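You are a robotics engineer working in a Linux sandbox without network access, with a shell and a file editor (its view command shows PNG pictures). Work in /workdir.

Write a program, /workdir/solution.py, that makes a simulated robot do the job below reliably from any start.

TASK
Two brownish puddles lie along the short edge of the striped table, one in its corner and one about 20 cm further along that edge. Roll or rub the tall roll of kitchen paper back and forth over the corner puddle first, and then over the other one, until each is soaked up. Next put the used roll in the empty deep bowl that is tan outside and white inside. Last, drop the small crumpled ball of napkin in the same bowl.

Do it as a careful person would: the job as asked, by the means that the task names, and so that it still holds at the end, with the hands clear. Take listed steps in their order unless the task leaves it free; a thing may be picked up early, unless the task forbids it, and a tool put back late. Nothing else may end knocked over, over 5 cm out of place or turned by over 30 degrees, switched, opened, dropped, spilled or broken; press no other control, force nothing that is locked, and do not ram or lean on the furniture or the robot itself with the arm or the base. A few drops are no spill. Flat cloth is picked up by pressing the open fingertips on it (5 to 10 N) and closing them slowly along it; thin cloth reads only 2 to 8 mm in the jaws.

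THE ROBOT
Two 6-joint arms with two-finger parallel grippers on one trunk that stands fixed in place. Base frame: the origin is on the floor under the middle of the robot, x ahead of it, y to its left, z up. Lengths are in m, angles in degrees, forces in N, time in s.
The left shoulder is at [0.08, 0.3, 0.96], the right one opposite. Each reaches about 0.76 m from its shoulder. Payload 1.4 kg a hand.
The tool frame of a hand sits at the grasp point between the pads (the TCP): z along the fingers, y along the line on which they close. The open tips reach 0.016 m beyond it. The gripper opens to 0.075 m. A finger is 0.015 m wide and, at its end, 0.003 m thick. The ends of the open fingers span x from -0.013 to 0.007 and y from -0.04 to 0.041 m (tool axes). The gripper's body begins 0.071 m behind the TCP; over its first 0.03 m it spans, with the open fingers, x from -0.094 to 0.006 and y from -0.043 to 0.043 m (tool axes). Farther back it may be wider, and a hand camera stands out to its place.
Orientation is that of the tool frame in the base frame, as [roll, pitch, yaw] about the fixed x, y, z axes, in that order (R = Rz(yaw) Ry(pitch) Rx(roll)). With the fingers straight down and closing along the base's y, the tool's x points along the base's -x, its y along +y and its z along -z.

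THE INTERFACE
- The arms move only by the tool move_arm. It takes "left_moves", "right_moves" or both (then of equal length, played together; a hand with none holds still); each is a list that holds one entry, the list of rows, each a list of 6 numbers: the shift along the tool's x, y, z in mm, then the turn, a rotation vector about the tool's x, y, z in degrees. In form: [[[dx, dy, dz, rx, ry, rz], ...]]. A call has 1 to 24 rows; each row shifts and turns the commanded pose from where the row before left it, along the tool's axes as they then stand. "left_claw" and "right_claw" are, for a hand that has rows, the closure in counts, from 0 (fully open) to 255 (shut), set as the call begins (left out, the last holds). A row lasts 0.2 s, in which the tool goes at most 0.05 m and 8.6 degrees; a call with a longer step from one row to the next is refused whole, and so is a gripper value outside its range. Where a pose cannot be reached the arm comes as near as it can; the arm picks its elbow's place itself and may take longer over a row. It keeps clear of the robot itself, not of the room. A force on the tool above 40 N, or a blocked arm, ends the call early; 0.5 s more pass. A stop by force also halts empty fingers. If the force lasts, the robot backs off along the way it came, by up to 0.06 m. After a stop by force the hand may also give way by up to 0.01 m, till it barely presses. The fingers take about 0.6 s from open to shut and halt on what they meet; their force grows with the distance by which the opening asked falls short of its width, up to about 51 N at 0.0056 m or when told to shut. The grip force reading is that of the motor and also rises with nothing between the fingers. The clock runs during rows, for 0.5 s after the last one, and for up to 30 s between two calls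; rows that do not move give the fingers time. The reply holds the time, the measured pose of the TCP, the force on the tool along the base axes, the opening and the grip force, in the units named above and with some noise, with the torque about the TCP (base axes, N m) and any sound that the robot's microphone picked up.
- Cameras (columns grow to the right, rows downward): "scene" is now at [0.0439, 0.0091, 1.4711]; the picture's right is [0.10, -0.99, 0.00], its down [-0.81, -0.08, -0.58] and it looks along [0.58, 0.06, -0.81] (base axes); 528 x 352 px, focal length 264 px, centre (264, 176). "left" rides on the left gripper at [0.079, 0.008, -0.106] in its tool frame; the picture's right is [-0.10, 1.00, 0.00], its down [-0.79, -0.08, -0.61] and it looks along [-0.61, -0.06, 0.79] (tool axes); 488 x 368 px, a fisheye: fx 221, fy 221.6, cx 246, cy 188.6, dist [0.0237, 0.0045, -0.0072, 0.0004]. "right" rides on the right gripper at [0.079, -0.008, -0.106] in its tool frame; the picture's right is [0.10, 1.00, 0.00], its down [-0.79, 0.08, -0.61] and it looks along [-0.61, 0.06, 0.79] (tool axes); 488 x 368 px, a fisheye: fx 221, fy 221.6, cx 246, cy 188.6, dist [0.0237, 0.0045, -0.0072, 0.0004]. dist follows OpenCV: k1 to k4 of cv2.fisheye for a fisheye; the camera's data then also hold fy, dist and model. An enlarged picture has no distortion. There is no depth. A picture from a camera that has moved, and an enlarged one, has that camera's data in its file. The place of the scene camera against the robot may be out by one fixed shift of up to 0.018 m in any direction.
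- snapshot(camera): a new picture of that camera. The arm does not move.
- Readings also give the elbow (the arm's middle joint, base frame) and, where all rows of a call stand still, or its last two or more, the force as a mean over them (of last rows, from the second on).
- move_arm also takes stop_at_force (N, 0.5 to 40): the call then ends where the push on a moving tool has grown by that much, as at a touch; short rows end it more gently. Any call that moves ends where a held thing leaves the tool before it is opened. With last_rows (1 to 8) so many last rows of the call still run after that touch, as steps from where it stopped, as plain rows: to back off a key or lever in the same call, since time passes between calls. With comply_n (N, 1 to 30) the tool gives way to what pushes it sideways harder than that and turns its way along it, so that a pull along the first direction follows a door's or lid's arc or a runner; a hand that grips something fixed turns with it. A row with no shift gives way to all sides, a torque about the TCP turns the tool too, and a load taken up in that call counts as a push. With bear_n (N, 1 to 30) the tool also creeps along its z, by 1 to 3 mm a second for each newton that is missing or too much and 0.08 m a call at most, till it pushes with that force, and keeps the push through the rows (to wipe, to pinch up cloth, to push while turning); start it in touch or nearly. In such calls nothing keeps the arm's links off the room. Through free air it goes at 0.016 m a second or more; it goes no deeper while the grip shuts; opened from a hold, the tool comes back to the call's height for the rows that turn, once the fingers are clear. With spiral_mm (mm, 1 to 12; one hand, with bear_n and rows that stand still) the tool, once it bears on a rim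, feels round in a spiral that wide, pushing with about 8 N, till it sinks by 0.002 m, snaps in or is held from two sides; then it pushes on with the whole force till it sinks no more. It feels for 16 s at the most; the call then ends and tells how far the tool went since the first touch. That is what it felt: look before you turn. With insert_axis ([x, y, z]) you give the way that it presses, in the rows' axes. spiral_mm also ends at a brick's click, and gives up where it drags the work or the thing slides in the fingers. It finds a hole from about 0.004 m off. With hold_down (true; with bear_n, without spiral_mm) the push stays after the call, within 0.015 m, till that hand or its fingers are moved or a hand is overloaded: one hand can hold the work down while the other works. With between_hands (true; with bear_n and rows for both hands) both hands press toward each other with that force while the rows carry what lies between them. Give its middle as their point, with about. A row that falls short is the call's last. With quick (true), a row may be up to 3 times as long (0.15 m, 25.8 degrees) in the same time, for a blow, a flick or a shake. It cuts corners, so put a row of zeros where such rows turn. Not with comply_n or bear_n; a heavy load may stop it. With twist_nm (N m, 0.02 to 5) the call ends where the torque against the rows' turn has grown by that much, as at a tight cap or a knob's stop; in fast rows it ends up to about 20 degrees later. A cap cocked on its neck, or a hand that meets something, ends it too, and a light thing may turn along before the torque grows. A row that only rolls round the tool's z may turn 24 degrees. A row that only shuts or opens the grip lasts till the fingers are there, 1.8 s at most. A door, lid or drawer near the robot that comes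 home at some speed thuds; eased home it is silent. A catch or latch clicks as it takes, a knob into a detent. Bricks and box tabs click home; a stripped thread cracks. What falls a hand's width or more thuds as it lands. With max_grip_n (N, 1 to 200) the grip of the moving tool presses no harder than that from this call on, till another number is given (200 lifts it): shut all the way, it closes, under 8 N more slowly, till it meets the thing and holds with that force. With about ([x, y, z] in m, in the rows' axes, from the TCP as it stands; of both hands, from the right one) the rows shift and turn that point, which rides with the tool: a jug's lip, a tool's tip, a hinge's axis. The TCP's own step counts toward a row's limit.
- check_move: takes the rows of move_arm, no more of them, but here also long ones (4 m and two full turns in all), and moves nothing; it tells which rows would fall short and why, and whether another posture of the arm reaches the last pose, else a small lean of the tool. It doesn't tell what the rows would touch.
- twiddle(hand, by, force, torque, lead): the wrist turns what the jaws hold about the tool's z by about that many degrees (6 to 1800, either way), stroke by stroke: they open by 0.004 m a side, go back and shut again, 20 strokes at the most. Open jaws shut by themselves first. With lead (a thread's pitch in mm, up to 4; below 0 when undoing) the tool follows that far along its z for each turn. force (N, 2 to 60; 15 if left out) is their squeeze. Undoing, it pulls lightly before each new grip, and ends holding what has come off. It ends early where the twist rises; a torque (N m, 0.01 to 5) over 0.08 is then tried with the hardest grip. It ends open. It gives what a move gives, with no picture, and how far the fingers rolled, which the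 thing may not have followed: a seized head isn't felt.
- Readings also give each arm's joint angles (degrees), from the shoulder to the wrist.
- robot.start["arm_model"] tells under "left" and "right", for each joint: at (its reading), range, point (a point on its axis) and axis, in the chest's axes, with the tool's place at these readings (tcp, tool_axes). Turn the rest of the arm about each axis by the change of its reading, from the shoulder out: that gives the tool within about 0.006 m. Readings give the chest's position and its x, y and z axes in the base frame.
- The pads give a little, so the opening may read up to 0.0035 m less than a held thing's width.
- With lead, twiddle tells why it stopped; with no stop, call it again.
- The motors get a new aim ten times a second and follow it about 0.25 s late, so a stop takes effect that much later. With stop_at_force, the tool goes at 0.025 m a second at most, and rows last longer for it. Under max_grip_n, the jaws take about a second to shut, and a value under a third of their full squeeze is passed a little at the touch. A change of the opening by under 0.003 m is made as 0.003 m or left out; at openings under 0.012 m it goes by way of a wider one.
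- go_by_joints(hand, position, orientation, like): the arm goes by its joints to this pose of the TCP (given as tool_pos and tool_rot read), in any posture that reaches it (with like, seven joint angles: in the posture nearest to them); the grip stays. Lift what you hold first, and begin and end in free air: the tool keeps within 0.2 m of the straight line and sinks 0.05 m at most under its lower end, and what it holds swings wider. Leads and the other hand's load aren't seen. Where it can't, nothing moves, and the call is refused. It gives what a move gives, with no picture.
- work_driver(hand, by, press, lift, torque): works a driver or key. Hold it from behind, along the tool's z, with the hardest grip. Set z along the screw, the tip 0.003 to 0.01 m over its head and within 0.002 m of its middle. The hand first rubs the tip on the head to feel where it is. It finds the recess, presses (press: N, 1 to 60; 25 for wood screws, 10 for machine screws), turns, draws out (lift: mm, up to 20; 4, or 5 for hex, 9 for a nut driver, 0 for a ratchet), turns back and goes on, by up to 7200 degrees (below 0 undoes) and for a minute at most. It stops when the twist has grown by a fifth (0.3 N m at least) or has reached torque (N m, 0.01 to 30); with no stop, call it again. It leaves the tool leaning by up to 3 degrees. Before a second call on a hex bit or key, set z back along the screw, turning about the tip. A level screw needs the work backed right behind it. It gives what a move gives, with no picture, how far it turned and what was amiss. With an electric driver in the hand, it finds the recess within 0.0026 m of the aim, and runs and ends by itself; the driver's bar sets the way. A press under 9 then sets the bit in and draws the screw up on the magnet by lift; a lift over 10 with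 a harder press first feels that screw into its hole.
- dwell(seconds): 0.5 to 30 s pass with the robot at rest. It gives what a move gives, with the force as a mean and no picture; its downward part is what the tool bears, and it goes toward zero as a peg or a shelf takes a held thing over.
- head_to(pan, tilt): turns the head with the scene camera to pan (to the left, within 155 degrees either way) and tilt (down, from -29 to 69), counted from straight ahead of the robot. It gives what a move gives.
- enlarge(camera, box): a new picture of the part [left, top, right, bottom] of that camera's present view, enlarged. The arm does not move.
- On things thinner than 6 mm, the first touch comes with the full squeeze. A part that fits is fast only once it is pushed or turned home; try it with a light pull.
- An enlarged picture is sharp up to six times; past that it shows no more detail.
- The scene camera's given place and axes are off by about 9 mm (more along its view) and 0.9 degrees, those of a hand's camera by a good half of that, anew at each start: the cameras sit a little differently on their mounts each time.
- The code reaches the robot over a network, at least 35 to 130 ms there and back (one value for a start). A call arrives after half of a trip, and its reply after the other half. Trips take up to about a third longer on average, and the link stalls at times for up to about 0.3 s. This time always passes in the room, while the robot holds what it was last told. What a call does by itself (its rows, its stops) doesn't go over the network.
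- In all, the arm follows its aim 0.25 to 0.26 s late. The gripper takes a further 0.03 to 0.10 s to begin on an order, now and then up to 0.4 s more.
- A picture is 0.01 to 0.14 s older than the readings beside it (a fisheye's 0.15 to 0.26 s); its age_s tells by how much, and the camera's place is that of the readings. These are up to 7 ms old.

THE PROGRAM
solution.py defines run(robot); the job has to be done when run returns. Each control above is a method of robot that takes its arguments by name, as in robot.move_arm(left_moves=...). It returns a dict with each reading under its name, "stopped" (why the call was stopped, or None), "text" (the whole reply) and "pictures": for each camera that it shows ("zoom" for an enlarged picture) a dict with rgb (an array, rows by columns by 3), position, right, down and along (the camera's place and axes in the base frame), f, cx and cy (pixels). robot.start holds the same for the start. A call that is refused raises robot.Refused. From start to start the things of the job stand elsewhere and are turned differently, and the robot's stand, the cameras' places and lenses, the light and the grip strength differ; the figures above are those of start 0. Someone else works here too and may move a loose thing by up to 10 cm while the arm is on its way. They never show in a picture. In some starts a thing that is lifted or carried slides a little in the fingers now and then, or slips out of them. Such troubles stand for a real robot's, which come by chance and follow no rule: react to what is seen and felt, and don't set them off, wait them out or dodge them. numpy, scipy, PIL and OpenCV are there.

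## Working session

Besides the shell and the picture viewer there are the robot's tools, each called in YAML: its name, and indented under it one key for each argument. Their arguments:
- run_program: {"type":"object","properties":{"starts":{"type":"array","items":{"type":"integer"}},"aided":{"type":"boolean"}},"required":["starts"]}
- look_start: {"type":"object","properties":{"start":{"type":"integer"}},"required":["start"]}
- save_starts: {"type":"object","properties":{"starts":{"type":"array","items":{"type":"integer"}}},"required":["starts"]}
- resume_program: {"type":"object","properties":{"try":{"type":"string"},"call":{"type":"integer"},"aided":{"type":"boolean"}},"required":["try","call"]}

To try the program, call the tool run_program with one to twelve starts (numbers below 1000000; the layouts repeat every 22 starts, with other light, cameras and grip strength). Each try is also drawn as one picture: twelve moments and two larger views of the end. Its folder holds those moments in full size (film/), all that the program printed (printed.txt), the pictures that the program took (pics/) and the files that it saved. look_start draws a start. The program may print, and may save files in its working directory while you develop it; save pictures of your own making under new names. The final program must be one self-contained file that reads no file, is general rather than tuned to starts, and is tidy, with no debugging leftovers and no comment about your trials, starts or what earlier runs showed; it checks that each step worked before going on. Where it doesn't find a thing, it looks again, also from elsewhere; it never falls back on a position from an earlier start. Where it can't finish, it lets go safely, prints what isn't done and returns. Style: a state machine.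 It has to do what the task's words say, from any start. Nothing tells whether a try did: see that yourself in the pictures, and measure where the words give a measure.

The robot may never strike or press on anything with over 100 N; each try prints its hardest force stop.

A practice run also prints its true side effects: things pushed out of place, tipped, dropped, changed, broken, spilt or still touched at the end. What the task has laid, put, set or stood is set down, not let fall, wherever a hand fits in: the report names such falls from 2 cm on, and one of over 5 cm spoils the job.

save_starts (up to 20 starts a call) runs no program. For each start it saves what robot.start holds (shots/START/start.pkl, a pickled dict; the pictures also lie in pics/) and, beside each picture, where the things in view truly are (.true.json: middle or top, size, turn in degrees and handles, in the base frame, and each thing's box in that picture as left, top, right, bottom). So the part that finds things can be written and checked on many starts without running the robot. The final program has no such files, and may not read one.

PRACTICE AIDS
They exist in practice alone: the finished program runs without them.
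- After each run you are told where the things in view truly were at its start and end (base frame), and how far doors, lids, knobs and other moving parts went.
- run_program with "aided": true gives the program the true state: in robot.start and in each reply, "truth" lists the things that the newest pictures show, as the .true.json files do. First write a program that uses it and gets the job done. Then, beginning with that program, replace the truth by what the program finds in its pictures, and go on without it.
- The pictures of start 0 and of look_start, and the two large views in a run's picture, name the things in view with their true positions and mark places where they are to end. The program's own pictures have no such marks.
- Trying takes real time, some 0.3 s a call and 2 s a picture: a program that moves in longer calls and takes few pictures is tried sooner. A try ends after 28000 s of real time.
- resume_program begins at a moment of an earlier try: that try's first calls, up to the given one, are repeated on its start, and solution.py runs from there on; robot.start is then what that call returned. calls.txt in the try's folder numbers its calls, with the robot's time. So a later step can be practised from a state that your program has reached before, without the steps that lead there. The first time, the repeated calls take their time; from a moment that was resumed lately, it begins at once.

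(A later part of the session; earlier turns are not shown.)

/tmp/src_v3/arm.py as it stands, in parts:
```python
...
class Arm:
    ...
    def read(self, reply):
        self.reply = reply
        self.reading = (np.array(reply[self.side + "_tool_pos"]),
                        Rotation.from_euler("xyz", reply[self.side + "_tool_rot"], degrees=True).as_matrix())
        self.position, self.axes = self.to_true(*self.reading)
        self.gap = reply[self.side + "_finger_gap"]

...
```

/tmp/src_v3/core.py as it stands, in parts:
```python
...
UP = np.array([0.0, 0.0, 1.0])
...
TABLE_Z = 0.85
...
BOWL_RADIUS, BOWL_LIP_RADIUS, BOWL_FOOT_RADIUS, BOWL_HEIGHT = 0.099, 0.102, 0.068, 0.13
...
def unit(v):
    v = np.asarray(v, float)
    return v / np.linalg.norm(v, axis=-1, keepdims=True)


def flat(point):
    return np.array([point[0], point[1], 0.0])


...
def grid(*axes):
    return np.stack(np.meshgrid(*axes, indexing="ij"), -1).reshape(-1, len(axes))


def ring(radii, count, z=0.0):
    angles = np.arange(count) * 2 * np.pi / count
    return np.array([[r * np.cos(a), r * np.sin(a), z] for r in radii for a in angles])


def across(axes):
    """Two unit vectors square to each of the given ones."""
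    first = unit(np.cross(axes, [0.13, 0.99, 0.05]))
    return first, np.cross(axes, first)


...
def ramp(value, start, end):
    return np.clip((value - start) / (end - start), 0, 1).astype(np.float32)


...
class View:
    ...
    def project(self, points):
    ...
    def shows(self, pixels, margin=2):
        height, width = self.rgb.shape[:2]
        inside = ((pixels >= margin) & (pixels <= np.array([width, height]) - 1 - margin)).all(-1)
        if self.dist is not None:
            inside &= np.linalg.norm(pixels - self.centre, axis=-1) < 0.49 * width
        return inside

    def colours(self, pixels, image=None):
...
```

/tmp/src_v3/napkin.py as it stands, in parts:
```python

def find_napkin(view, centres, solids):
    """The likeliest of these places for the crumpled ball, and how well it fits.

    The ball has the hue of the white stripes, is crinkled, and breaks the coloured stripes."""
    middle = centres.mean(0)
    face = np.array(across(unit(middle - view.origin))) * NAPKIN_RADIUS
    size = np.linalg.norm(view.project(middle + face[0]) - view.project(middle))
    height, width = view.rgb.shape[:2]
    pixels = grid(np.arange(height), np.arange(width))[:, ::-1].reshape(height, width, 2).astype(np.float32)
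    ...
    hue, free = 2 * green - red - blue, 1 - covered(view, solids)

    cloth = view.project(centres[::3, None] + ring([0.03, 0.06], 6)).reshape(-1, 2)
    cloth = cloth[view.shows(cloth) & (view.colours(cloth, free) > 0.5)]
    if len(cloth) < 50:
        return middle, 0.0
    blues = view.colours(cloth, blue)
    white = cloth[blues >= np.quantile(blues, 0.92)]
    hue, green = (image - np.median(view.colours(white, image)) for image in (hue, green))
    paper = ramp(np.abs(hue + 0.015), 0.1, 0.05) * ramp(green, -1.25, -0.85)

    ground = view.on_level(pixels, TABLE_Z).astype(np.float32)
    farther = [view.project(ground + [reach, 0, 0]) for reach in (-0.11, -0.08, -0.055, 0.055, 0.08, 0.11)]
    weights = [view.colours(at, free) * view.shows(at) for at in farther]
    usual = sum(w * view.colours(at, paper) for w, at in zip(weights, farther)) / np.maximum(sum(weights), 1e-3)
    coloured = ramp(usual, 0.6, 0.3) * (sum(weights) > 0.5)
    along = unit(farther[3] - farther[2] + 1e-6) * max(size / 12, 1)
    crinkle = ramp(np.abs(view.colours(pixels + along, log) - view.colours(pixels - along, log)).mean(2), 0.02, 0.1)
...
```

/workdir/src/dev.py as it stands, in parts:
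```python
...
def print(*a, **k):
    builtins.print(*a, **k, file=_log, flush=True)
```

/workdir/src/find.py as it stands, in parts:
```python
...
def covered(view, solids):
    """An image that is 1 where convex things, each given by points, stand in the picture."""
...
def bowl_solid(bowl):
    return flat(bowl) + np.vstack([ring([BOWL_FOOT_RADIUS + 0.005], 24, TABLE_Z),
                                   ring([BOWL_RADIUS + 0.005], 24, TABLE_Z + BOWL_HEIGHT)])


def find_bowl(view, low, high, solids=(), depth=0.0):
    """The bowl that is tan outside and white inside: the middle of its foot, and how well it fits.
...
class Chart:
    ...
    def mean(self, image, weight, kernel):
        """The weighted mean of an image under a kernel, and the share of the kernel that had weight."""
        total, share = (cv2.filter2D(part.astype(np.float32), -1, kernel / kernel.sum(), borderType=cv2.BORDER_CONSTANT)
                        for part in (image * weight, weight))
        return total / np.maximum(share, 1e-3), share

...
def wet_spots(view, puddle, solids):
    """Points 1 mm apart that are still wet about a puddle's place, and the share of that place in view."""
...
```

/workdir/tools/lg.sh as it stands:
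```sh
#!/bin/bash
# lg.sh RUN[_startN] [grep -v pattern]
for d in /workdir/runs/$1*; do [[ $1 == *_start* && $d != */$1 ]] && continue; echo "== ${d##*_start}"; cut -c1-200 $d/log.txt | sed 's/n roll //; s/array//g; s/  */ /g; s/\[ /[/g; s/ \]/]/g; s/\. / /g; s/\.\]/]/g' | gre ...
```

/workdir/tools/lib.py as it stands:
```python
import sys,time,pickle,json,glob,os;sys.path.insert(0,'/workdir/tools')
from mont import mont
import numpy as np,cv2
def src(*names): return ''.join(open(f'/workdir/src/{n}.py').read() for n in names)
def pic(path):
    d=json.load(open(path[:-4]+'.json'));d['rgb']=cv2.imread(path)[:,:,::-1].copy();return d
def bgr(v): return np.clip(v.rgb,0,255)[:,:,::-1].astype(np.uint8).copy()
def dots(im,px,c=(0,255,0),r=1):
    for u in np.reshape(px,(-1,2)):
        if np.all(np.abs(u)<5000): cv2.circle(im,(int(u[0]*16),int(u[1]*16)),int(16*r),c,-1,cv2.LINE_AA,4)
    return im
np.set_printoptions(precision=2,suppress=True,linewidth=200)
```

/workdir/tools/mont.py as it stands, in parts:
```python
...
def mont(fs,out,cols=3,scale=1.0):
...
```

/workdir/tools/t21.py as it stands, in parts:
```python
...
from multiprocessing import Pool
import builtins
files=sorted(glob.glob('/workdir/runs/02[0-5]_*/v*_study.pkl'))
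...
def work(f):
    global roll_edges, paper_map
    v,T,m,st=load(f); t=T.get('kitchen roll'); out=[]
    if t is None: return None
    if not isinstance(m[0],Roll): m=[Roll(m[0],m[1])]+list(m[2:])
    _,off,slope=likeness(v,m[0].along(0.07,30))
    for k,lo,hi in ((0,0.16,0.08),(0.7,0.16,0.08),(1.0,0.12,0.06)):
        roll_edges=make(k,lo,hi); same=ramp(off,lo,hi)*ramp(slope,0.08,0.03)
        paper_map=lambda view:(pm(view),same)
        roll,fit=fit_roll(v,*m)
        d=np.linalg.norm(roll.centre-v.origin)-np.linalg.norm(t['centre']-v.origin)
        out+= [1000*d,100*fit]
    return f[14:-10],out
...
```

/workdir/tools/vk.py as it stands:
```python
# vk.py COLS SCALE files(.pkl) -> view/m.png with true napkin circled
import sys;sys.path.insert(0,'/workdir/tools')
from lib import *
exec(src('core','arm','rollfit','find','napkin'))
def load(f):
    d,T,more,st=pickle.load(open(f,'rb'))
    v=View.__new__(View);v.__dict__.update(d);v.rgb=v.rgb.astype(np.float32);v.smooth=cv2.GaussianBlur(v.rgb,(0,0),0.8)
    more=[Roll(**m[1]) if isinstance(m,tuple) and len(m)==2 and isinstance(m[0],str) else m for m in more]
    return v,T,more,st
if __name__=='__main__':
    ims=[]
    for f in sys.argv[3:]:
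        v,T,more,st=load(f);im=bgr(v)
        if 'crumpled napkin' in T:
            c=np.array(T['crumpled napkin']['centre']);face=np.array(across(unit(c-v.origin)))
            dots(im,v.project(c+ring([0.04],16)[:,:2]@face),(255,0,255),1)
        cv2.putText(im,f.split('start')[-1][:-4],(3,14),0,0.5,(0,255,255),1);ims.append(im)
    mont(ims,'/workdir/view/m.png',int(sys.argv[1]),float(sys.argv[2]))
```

```bash
cd /workdir/tools && python3 - <<'EOF'
s=open('t21.py').read()
s=s.replace("    global roll_edges, paper_map\n","").replace("roll_edges=make","vk.roll_edges=make").replace("        paper_map=lambda","        vk.paper_map=lambda").replace("import builtins","import vk")
open('t21.py','w').write(s)
EOF
time python3 t21.py
```

```text
020_start101/v002 [ 7. 43. 12. 32.  9. 34.]
020_start21/v002 [14. 27.  3. 23.  2. 21.]
022_start3/v004 [ 7. 34. 10. 25. 11. 28.]
022_start5/v004 [13. 37. 17. 31. 17. 32.]
022_start5/v005 [ 6. 37. 11. 29.  9. 30.]
024_start0/v004 [14. 42. 10. 32. 12. 31.]
024_start11/v004 [ 9. 43. 10. 30. 12. 28.]
024_start4/v004 [ 3. 38. 10. 30.  9. 31.]
024_start8/v004 [ 8. 40. 11. 31.  8. 31.]
024_start8/v005 [ 5. 39.  9. 33.  5. 30.]
025_start25/v004 [ 3. 35. 11. 25. 11. 24.]
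025_start27/v004 [ 5. 35. 11. 25. 11. 25.]
025_start33/v004 [ 4. 40. 13. 28. 16. 30.]
025_start38/v004 [17. 32. 12. 26. 14. 27.]
025_start41/v004 [ 4. 38.  7. 32.  9. 33.]
025_start43/v004 [34. 29. -3. 24.  5. 20.]
025_start43/v005 [46. 34. 50. 25. 46. 23.]
88 rms [7.91 8.   7.91] median [3.03 4.21 4.51] min fit [27.02 22.99 19.92]
real	1m27.922s
user	2m43.978s
sys	0m8.273s
```

```bash
cd /workdir && tools/lg.sh 025_start29 'standing|study|puddles|see roll|near|roll in bowl|off \[|true \[|^ hold|napkin\?|flap|sunk|plan|check hold|see hold' | head -70; tools/lg.sh 025_start33 'standing|study|puddles|see roll|near|roll in bowl|off \[|true \[|^ hold|napkin\?|flap|sunk|plan|check hold|see hold|see bowl|bowl \[' | tail -62
```

```text
== 29
START 0
SURVEY 3
 bowl [0.493 -0.192 0.85] 0.95 err [3 -12]
CALIBRATE 4
 shift [23.762 8.411 -7.229] cal 2.5 -0.6
SURVEY 15
 bowl [0.51 -0.18 0.85] 0.96 err [20 -0]
TAKE_ROLL 17
RUB 46
 touched -0.0023 -0.008
 ~ 66 IN HAND [67 3 28] -> [69 2 23] tilt 1 gap 0.0552
CHECK_PUDDLE 72
 see bowl [0.51 -0.18 0.85] 0.92 err [20 -0]
 wet 0 0.93 []
RUB 75
 touched -0.0001 -0.008
CHECK_PUDDLE 100
 see bowl [0.51 -0.181 0.85] 0.92 err [20 -1]
 wet 223 1.0 [([-40., -15]), ([-34., 14])]
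RUB 102
 touched 0.0009 -0.004
CHECK_PUDDLE 121
 see bowl [0.51 -0.18 0.85] 0.92 err [20 -0]
 wet 20 1.0 [([-44., 24])]
RAKE 124
 ~ 126 IN HAND [69 2 23] -> [71 -2 22] tilt 5 gap 0.0522
 see bowl [0.51 -0.18 0.85] 0.92 err [20 -0]
 lookout [0.373 0.03 1.11] [0.492 -0.197 -0.848] 138 152 72
 napkin! [0.424 -0.207 0.87] 0.61 err [-199 -77]
STOW_ROLL 131
 see bowl [0.511 -0.18 0.85] 0.96 err [21 -0]
 stow [12 -4 7 25 0]
 ~ 144 IN HAND [71 -2 22] -> [73 -3 17] tilt 8 gap 0.0517
 in bowl True 0.004 err [10 -4 1]
SURVEY 151
 bowl [0.51 -0.18 0.85] 0.81 err [20 -0]
TAKE_NAPKIN 155
 see bowl [0.511 -0.18 0.85] 0.96 err [21 -0]
 lookout [0.523 0.08 1.11] [0.5 -0.517 -0.695] 302 76 52
 napkin! [0.622 -0.129 0.87] 0.9 err [-1 1]
 pinch -0.046 [0.619 -0.125 0.872] [0.448 -0.593 -0.669]
FETCH_ROLL 162
SURVEY 162
 bowl [0.51 -0.18 0.85] 0.82 err [20 -0]
TAKE_ROLL 165
REGRIP 198
 turn 20 0
 ~ 207 IN HAND [93 -1 18] -> [89 1 14] tilt 3 gap 0.0493
SURVEY 219
 bowl [0.51 -0.18 0.85] 0.96 err [20 -0]
TAKE_ROLL 222
RAKE 248
 see bowl [0.51 -0.18 0.85] 0.92 err [20 -0]
 lookout [0.523 0.13 1.11] [0.719 -0.008 -0.695] 87 142 43
 napkin! [0.623 -0.13 0.87] 0.9 err [-0 -0]
 rake [0 0.035 -45 0 0.012 0.011 0.002 -0.003]
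 tight way 0.002 -0.002
 ~ 261 IN HAND [69 -3 26] -> [79 -3 19] tilt 50 gap 0.0525
 ~ 262 IN HAND [79 -3 19] -> [71 -3 22] tilt 50 gap 0.0525
 ~ 269 napkin moved [623 -130 870] -> [612 -122 871] tilt 3 gap 0.0525
 ~ 274 napkin moved [612 -122 871] -> [603 -112 870] tilt 0 gap 0.0525
 ~ 279 napkin moved [603 -112 870] -> [592 -107 870] tilt 0 gap 0.0525
RAKE 279
 tight way -0.003 -0.009
 see bowl [0.51 -0.181 0.85] 0.92 err [20 -1]
 napkin! [0.601 -0.097 0.87] 0.74 err [9 10]
 rake [0 0.035 -45 0 0.011 0.011 0 0]
 ~ 298 napkin moved [592 -107 870] -> [579 -105 870] tilt 0 gap 0.0494
 ~ 301 napkin moved [579 -105 870] -> [555 -103 870] tilt 0 gap 0.0494
TAKE_ROLL 116
REGRIP 141
 turn 25 -43
SURVEY 158
 napkin! [0.764 -0.156 0.87] 0.81 err [4 5]
TAKE_ROLL 161
RUB 188
 touched -0.0016 -0.0
CHECK_PUDDLE 213
 wet 0 0.89 []
RUB 215
 touched -0.0017 -0.004
CHECK_PUDDLE 239
 wet 0 1.0 []
RAKE 242
 ~ 244 IN HAND [70 -2 27] -> [77 -3 35] tilt 2 gap 0.0494
REGRIP 245
 turn -10 26
SURVEY 259
 napkin! [0.764 -0.157 0.87] 0.76 err [4 4]
TAKE_ROLL 262
RAKE 291
 napkin! [0.763 -0.156 0.87] 0.82 err [3 5]
 rake [0 0.06 -15 0 0.028 0.031 0.001 0.012]
 ~ 307 IN HAND [68 -0 26] -> [71 -5 29] tilt 52 gap 0.0494
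 ~ 310 napkin moved [760 -161 870] -> [734 -130 870] tilt 0 gap 0.0494
 ~ 315 napkin moved [734 -130 870] -> [723 -115 870] tilt 0 gap 0.0494
RAKE 317
 napkin! [0.728 -0.115 0.87] 0.74 err [6 -1]
 rake [15 0.06 -15 0 0.032 0.011 0 0.03]
 ~ 336 napkin moved [723 -115 870] -> [712 -104 870] tilt 0 gap 0.0494
 ~ 341 napkin moved [712 -104 870] -> [697 -88 870] tilt 0 gap 0.0494
RAKE 343
 napkin! [0.698 -0.074 0.87] 0.81 err [8 8]
 rake [15 0.06 -15 0 0.047 0.011 0 0.031]
 ~ 352 IN HAND [71 -5 29] -> [73 -0 30] tilt 34 gap 0.0494
 ~ 357 IN HAND [73 -0 30] -> [77 -0 24] tilt 33 gap 0.0494
 ~ 362 napkin moved [697 -88 870] -> [670 -61 870] tilt 0 gap 0.0494
 ~ 366 napkin moved [670 -61 870] -> [655 -47 870] tilt 0 gap 0.0494
 ~ 368 napkin moved [655 -47 870] -> [639 -33 870] tilt 0 gap 0.0494
RAKE 368
 napkin! [0.644 -0.031 0.87] 0.82 err [5 2]
 rake [0 0.035 0 0 0.062 0.011 0 0.015]
 ~ 385 napkin moved [639 -33 870] -> [621 -24 870] tilt 0 gap 0.0494
 ~ 389 napkin moved [621 -24 870] -> [599 -14 870] tilt 0 gap 0.0494
 ~ 390 napkin moved [599 -14 870] -> [585 -6 870] tilt 0 gap 0.0494
RAKE 390
 napkin! [0.59 -0.005 0.87] 0.93 err [5 1]
STOW_ROLL 394
 ~ 400 IN HAND [77 -0 24] -> [80 -4 28] tilt 31 gap 0.0494
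 stow [18 0 0 23 0]
 in bowl True 0.007 err [7 -2 4]
SURVEY 416
TAKE_NAPKIN 420
 napkin! [0.59 -0.005 0.87] 0.93 err [5 1]
 pinch 0.019 [0.586 -0.003 0.872] [0.603 -0.345 -0.719]
 napkin! [0.586 -0.004 0.87] 0.93 err [1 2]
 true napkin [0.585, -0.006, 0.87] tilt 0 in hand [-2 -2.9 3.6]
DROP_NAPKIN 442
 drop [-0.062 0.003 0.232]
 true napkin [0.537, -0.228, 1.083] tilt 45 in hand [-1 -1 1.8]
 changed 0.6538968086242676 nap at [-0.033 -0.045 0.025]
```

```bash
cd /workdir && for d in runs/02[45]_*; do echo -n "${d##*_start}: "; grep -E '^  bowl' $d/log.txt | sed -n 2p | sed 's/.*err//' | tr -d '\n'; echo -n " | "; done; echo; cd tools; cat > t22.py <<'EOF'
from vk import *
ims=[]
for f in sorted(glob.glob('/workdir/runs/02[45]_*/v*_nap.pkl')):
    v,T,m,st=load(f)
    if v.dist is None or 'enamel bowl' not in T: continue
    b=flat(T['enamel bowl']['centre'])+UP*TABLE_Z
    if not v.shows(v.project(b+ring([0.1],12,0.13))).all() or v.origin[2]<1.1: continue
    if len(ims)>=24: break
    t=time.time(); e,fit=find_bowl(v,st['bowl'][:2]-0.05,st['bowl'][:2]+0.05,m[0][1:],depth=0.015)
    print(f[14:-8],((e-b)*1000).round(),round(fit,2),(v.origin-b).round(2),round(time.time()-t,1))
    im=bgr(v); dots(im,v.project(e+ring([BOWL_LIP_RADIUS],32,0.13))); ims.append(im)
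mont(ims,'/workdir/view/m.png',6,0.52)
EOF
python3 t22.py
```

```text
0:  [ 1. -5.] | 1:  [ 5. -1.] | 10:  [2. 6.] | 11:  [0. 8.] | 12:  [1. 4.] | 17:  [10. -2.] | 19:  [8. 1.] | 20:  [ 4. -7.] | 4:  [ 4. -2.] | 6:  [ 6. -3.] | 8:  [ 6. -0.] | 9:  [2. 3.] | 25:  [5. 1.] | 27:  [10. -3.] | 29:  [20. -0.] | 32:  [2. 0.] | 33:  [9. 1.] | 35:  [ 9. -3.] | 36:  [2. 3.] | 37:  [-8. -3.] | 38:  [3. 3.] | 40:  [ 6. -6.] | 41:  [ 5. -7.] | 43:  [ 42. -18.] | 
024_start0/v050 [ 3.  1. -1.] 0.74 [-0.12  0.35  0.28] 0.1
024_start10/v046 [-0. 11.  5.] 0.94 [-0.25  0.21  0.28] 0.1
024_start10/v048 [-0. 11.  5.] 0.94 [-0.25  0.21  0.28] 0.1
024_start10/v153 [ 2. -1. -4.] 0.85 [-0.12  0.28  0.28] 0.1
024_start10/v190 [ 2. -0. -3.] 0.84 [-0.12  0.28  0.28] 0.1
024_start10/v227 [ 2. -1. -4.] 0.82 [-0.12  0.28  0.28] 0.1
024_start12/v117 [ 2.  3. -1.] 0.89 [-0.17  0.42  0.28] 0.1
024_start19/v052 [-11.  -2.   3.] 0.8 [-0.18  0.39  0.28] 0.1
024_start19/v056 [-9. -1.  4.] 0.86 [-0.16  0.31  0.28] 0.1
024_start19/v079 [-6.  0.  3.] 0.95 [-0.21  0.19  0.28] 0.1
024_start19/v081 [-6.  0.  3.] 0.95 [-0.21  0.19  0.28] 0.1
024_start19/v093 [-8.  4.  5.] 0.83 [-0.12  0.45  0.28] 0.1
024_start19/v094 [-3. -4. -1.] 0.79 [-0.2   0.15  0.28] 0.1
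024_start19/v124 [-7. -1.  3.] 0.94 [-0.2   0.18  0.27] 0.1
024_start19/v126 [-7. -1.  3.] 0.94 [-0.2   0.18  0.27] 0.1
024_start19/v141 [-4. -4.  0.] 0.81 [-0.2   0.15  0.28] 0.1
024_start19/v143 [-4. -4.  0.] 0.81 [-0.2   0.15  0.28] 0.1
024_start19/v169 [-7.  0.  4.] 0.94 [-0.21  0.18  0.27] 0.1
024_start19/v171 [-7.  0.  4.] 0.94 [-0.21  0.18  0.27] 0.1
024_start19/v186 [-4. -4. -1.] 0.83 [-0.2   0.15  0.28] 0.1
024_start19/v212 [-6. -2.  2.] 0.94 [-0.21  0.19  0.27] 0.1
024_start19/v214 [-6. -2.  2.] 0.94 [-0.21  0.19  0.27] 0.1
024_start19/v230 [-4. -4. -0.] 0.85 [-0.21  0.14  0.28] 0.1
024_start19/v254 [-7.  1.  3.] 0.94 [-0.21  0.18  0.27] 0.1
```

View /workdir/view/m.png

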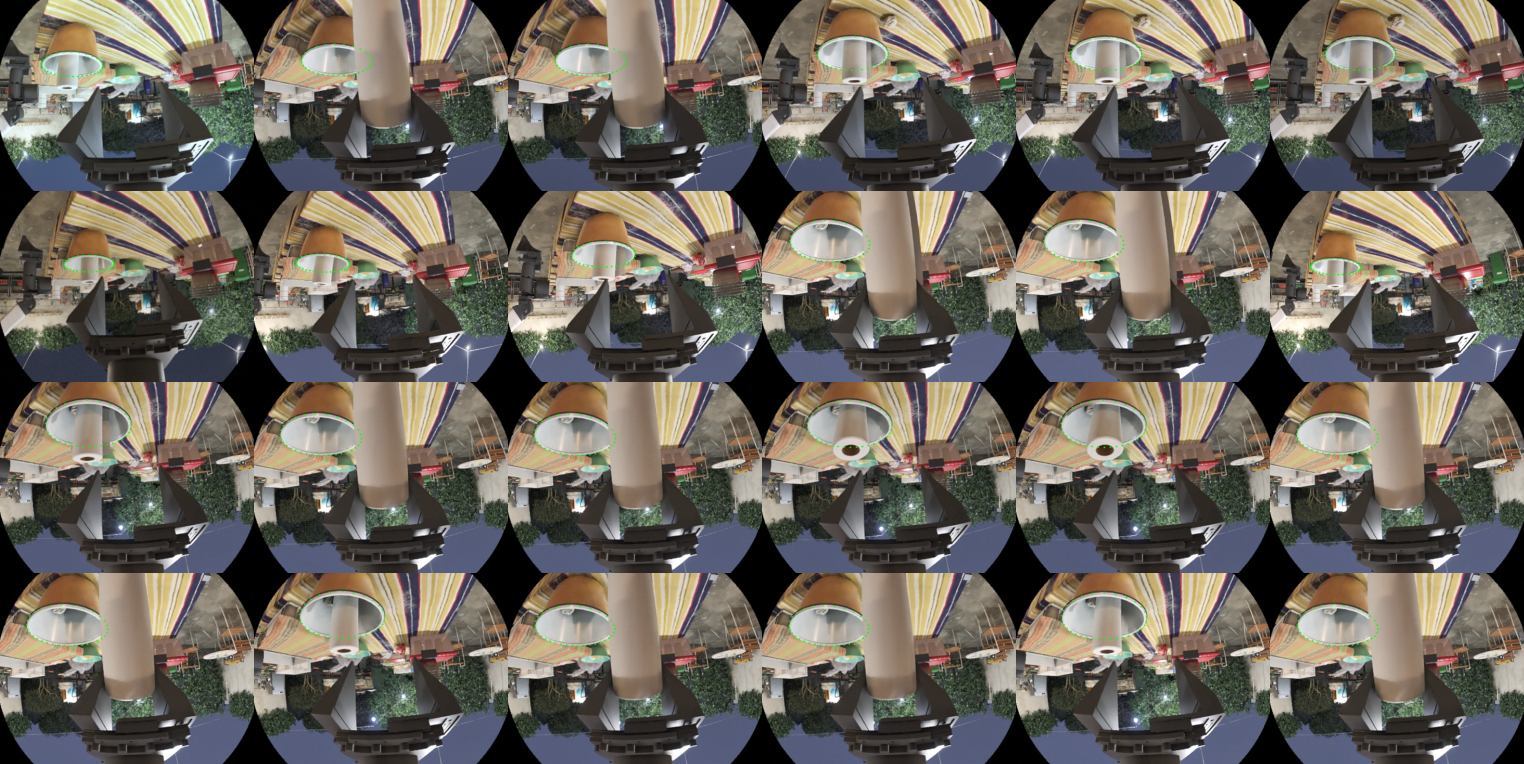

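```bash
cd /workdir && cat runs/02[0-5]_*/log.txt | grep '^  study' | sed 's/[][]/ /g' | awk 'NR%2==0{t=sqrt($5*$5+$6*$6); z=($4-0.949)*1000; printf "%.1f/%.0f ", t, z}'; echo; ls runs/025_start29/*nap*.pkl | head; cd tools; python3 - <<'EOF'
from vk import *
fs=sorted(glob.glob('/workdir/runs/025_start29/*nap*.pkl'))
ims=[]
for f in fs[:6]:
    v,T,m,st=load(f); im=bgr(v); c=covered(v,m[0]); im[(cv2.Laplacian(c,-1)!=0)]=(0,255,0)
    if f.endswith('napz.pkl'): dots(im,v.project(m[1]),(255,0,255),3)
    cv2.putText(im,f[-13:],(3,14),0,0.5,(0,255,255),1); ims.append(im)
mont(ims,'/workdir/view/m.png',3,1)
EOF
```

```text
1.4/0 0.2/0 1.3/-1 0.7/1 1.2/1 0.4/1 0.3/0 0.1/1 0.8/1 0.9/1 0.7/-2 0.6/3 3.8/-5 1.4/0 0.7/1 0.4/0 0.1/-1 2.3/0 1.3/-2 1.1/-1 1.2/-2 0.8/0 0.9/0 0.5/2 1.1/0 1.8/1 1.0/1 2.3/-2 0.9/1 0.8/0 0.4/1 1.6/0 1.6/-1 0.6/-1 0.3/1 0.4/0 0.9/0 0.8/1 0.5/1 1.0/1 0.4/-1 2.1/-1 0.1/-1 5.0/6 
runs/025_start29/v009_nap.pkl
runs/025_start29/v024_nap.pkl
runs/025_start29/v025_nap.pkl
runs/025_start29/v026_napz.pkl
runs/025_start29/v032_nap.pkl
runs/025_start29/v033_nap.pkl
runs/025_start29/v034_napz.pkl
runs/025_start29/v037_nap.pkl
runs/025_start29/v045_nap.pkl
runs/025_start29/v051_nap.pkl
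```

View /workdir/view/m.png

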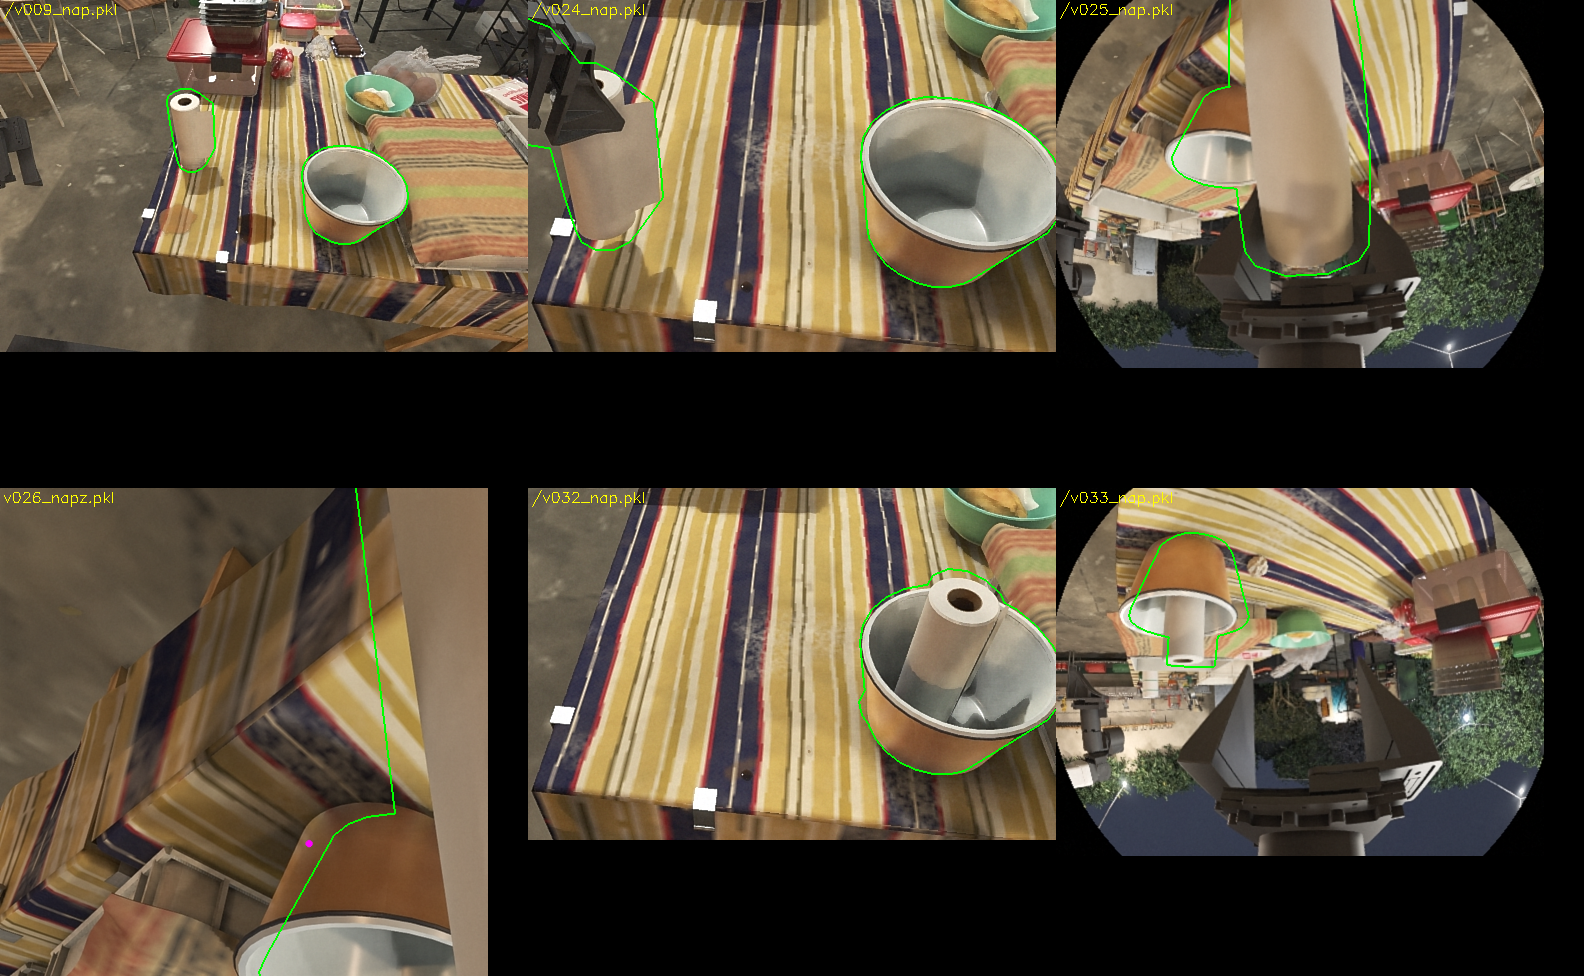

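```bash
cd /workdir && cat runs/02[0-5]_*/log.txt | grep '^  wet' | awk '{printf "%s ", $2}'; echo; cd tools; cat > t23.py <<'EOF'
from vk import *
import vk
from multiprocessing import Pool
s=open('/workdir/src/napkin.py').read()
s2=s.replace("hue, green = (image - np.median(view.colours(white, image)) for image in (hue, green))","hue, green, warmth = (image - np.median(view.colours(white, image)) for image in (hue, green, red - blue))").replace("ramp(green, -1.25, -0.85)","ramp(green, -1.25, -0.85) * ramp(warmth, 0.65, 0.45)").replace('find_napkin','find2')
exec(s2)
def work(f):
    v,T,m,st=load(f)
    if 'crumpled napkin' not in T: return None
    c=m[1]+grid(*[np.arange(-0.03, 0.031, 0.002)] * 2, [0]); t=np.array(T['crumpled napkin']['centre'])
    a,b=find_napkin(v,c,m[0]),find2(v,c,m[0])
    return f[14:-9],np.linalg.norm((a[0]-t)[:2]),a[1],np.linalg.norm((b[0]-t)[:2]),b[1]
fs=sorted(glob.glob('/workdir/runs/02[0-5]_*/*_napz.pkl'))
fs=[f for f in fs if not ('025_start43' in f)]
with Pool(2) as p: R=[r for r in p.map(work,fs) if r]
T=np.array([r[1:] for r in R if r[1]<0.03]); print(len(T),'true fits: min',T[:,[1,3]].min(0),'q05',np.quantile(T[:,[1,3]],0.05,axis=0),'err',T[:,[0,2]].mean(0)*1000)
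print('low true',[(r[0],round(r[2],2),round(r[4],2)) for r in R if r[1]<0.03 and r[4]<0.62])
print('false',[(r[0],round(r[2],2),round(r[4],2)) for r in R if r[1]>=0.03 and max(r[2],r[4])>0.4])
EOF
time python3 t23.py
```

```text
0 0 0 43 0 0 20 0 0 0 0 33 0 24 0 0 0 0 0 0 0 16 0 0 0 0 0 0 0 0 0 0 38 30 0 0 24 0 0 0 0 0 0 0 92 33 0 0 0 0 0 0 20 0 16 0 34 29 0 0 0 0 0 0 104 86 84 0 0 0 223 20 0 0 0 0 0 57 43 34 0 0 126 82 106 28 0 0 0 0 20 0 68 0 
375 true fits: min [0.35 0.35] q05 [0.5 0.5] err [6.18 6.18]
low true [('020_start10/v006', 0.51, 0.51), ('020_start10/v031', 0.6, 0.6), ('020_start10/v042', 0.46, 0.46), ('020_start10/v049', 0.47, 0.47), ('020_start10/v061', 0.41, 0.41), ('020_start10/v070', 0.5, 0.5), ('020_start10/v084', 0.52, 0.52), ('020_start10/v091', 0.5, 0.5), ('020_start10/v103', 0.48, 0.48), ('020_start105/v065', 0.62, 0.62), ('024_start10/v060', 0.47, 0.47), ('024_start10/v069', 0.54, 0.54), ('024_start10/v080', 0.51, 0.51), ('024_start10/v087', 0.6, 0.6), ('024_start10/v131', 0.35, 0.35), ('024_start10/v142', 0.37, 0.37), ('024_start10/v151', 0.37, 0.37), ('024_start10/v158', 0.36, 0.36), ('024_start10/v168', 0.35, 0.35), ('024_start10/v177', 0.36, 0.36), ('024_start10/v188', 0.39, 0.39), ('024_start10/v195', 0.39, 0.39), ('024_start10/v205', 0.36, 0.36), ('024_start10/v214', 0.36, 0.36), ('024_start10/v225', 0.38, 0.38), ('024_start10/v232', 0.37, 0.37)]
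false [('020_start10/v008', 0.49, 0.49), ('020_start10/v027', 0.5, 0.5), ('020_start10/v056', 0.55, 0.55), ('020_start10/v077', 0.55, 0.55), ('020_start10/v098', 0.56, 0.56), ('020_start10/v112', 0.47, 0.47), ('020_start10/v119', 0.52, 0.51), ('020_start10/v126', 0.5, 0.5), ('020_start102/v006', 0.46, 0.46), ('024_start10/v010', 0.48, 0.48), ('024_start10/v019', 0.47, 0.47), ('024_start10/v028', 0.49, 0.49), ('024_start10/v043', 0.53, 0.53), ('024_start10/v045', 0.45, 0.45), ('024_start10/v047', 0.53, 0.53), ('024_start10/v062', 0.45, 0.45), ('024_start10/v071', 0.54, 0.54), ('024_start10/v078', 0.5, 0.5), ('024_start10/v140', 0.42, 0.42), ('024_start10/v179', 0.42, 0.42), ('024_start10/v207', 0.6, 0.6), ('024_start10/v216', 0.43, 0.43), ('024_start10/v251', 0.4, 0.4), ('024_start10/v276', 0.43, 0.43), ('024_start10/v285', 0.42, 0.42), ('024_start10/v308', 0.43, 0.43), ('024_start19/v053', 0.82, 0.74), ('024_start19/v057', 0.75, 0.74), ('024_start19/v061', 0.53, 0.53), ('024_start19/v082', 0.53, 0.32), ('024_start19/v095', 0.56, 0.48), ('024_start19/v125', 0.5, 0.3), ('024_start19/v142', 0.55, 0.5), ('024_start19/v144', 0.69, 0.69), ('024_start19/v172', 0.51, 0.27), ('024_start19/v187', 0.58, 0.54), ('024_start19/v191', 0.53, 0.53), ('024_start19/v213', 0.43, 0.27), ('024_start19/v231', 0.68, 0.68), ('024_start19/v255', 0.48, 0.27), ('024_start19/v273', 0.56, 0.5), ('025_start29/v026', 0.61, 0.61), ('025_start32/v037', 0.41, 0.41)]
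real	1m28.891s
user	2m37.779s
sys	0m13.287s
```

```bash
cd /workdir/tools; cat > t24.py <<'EOF'
from vk import *
ims=[]
for n in sys.argv[1:]:
    v,T,m,st=load('/workdir/runs/'+n+'_napz.pkl'); c=m[1]+grid(*[np.arange(-0.03, 0.031, 0.002)] * 2, [0])
    p,fit=find_napkin(v,c,m[0]); im=bgr(v); face=np.array(across(unit(p-v.origin)))
    dots(im,v.project(p+ring([0.022],24)[:,:2]@face),(255,0,255),1.5)
    cv2.putText(im,'%s %.2f'%(n[2:],fit),(3,22),0,0.7,(0,255,255),2)
    cv2.putText(im,str((p-st['bowl'])[:2].round(2)),(3,50),0,0.7,(0,255,255),2); ims.append(cv2.resize(im,(500,352)))
mont(ims,'/workdir/view/m.png',4,0.75)
EOF
python3 t24.py 020_start10/v008 020_start10/v056 020_start10/v098 020_start102/v006 024_start10/v043 024_start10/v207 024_start19/v053 024_start19/v057 024_start19/v144 025_start29/v026 020_start10/v061 024_start10/v131
```

```text
(no output)
```

View /workdir/view/m.png

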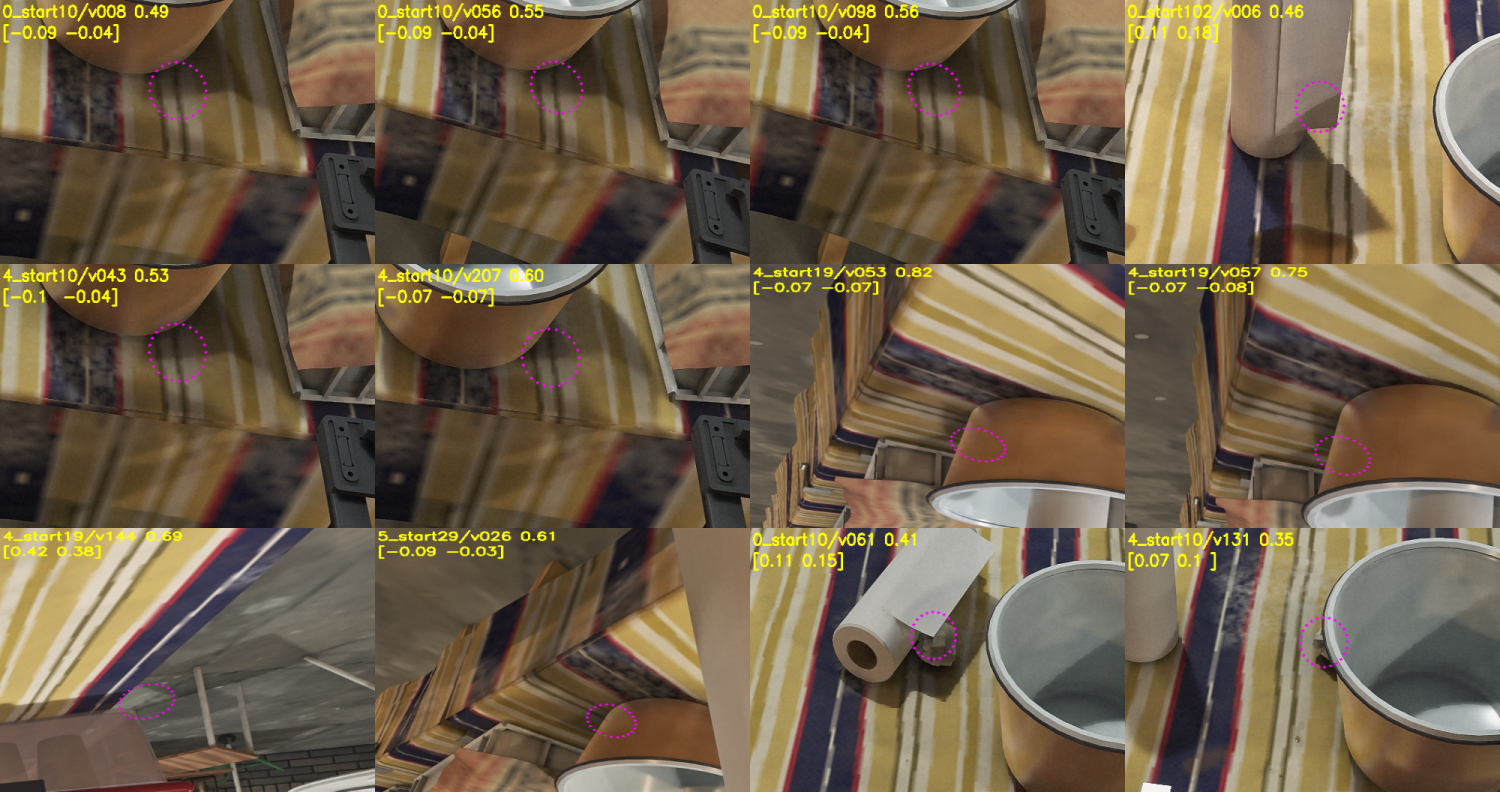

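```bash
cd /workdir/tools; cat > t25.py <<'EOF'
from vk import *
ims=[]
for d in sorted(glob.glob('/workdir/runs/'+sys.argv[1]+'*')):
    counts=[int(l.split()[1]) for l in open(d+'/log.txt') if l.startswith('  wet')]
    for f,n in zip(sorted(glob.glob(d+'/*_wet.pkl')),counts):
        if n==0: continue
        v,T,m,st=load(f); pts,_=wet_spots(v,m[0],[bowl_solid(st['bowl'])]); ch,wet=wet_spots.last
        im=np.clip(np.exp(ch.log)-5,0,255)[::-1,::-1,::-1].astype(np.uint8).copy(); im=cv2.resize(im,None,fx=1.5,fy=1.5)
        w=cv2.resize(wet[::-1,::-1].astype(np.uint8),im.shape[1::-1]); w=cv2.dilate(w,np.ones((9,9)))
        im[cv2.morphologyEx(w,cv2.MORPH_GRADIENT,np.ones((2,2)))>0]=(0,255,0)
        cv2.putText(im,'%s %s %d'%(d.split('start')[-1],f[-12:-8],n),(3,16),0,0.5,(0,255,255),1); ims.append(im)
mont(ims,'/workdir/view/m.png',6,1)
EOF
python3 t25.py '02[45]'
```

```text
(no output)
```

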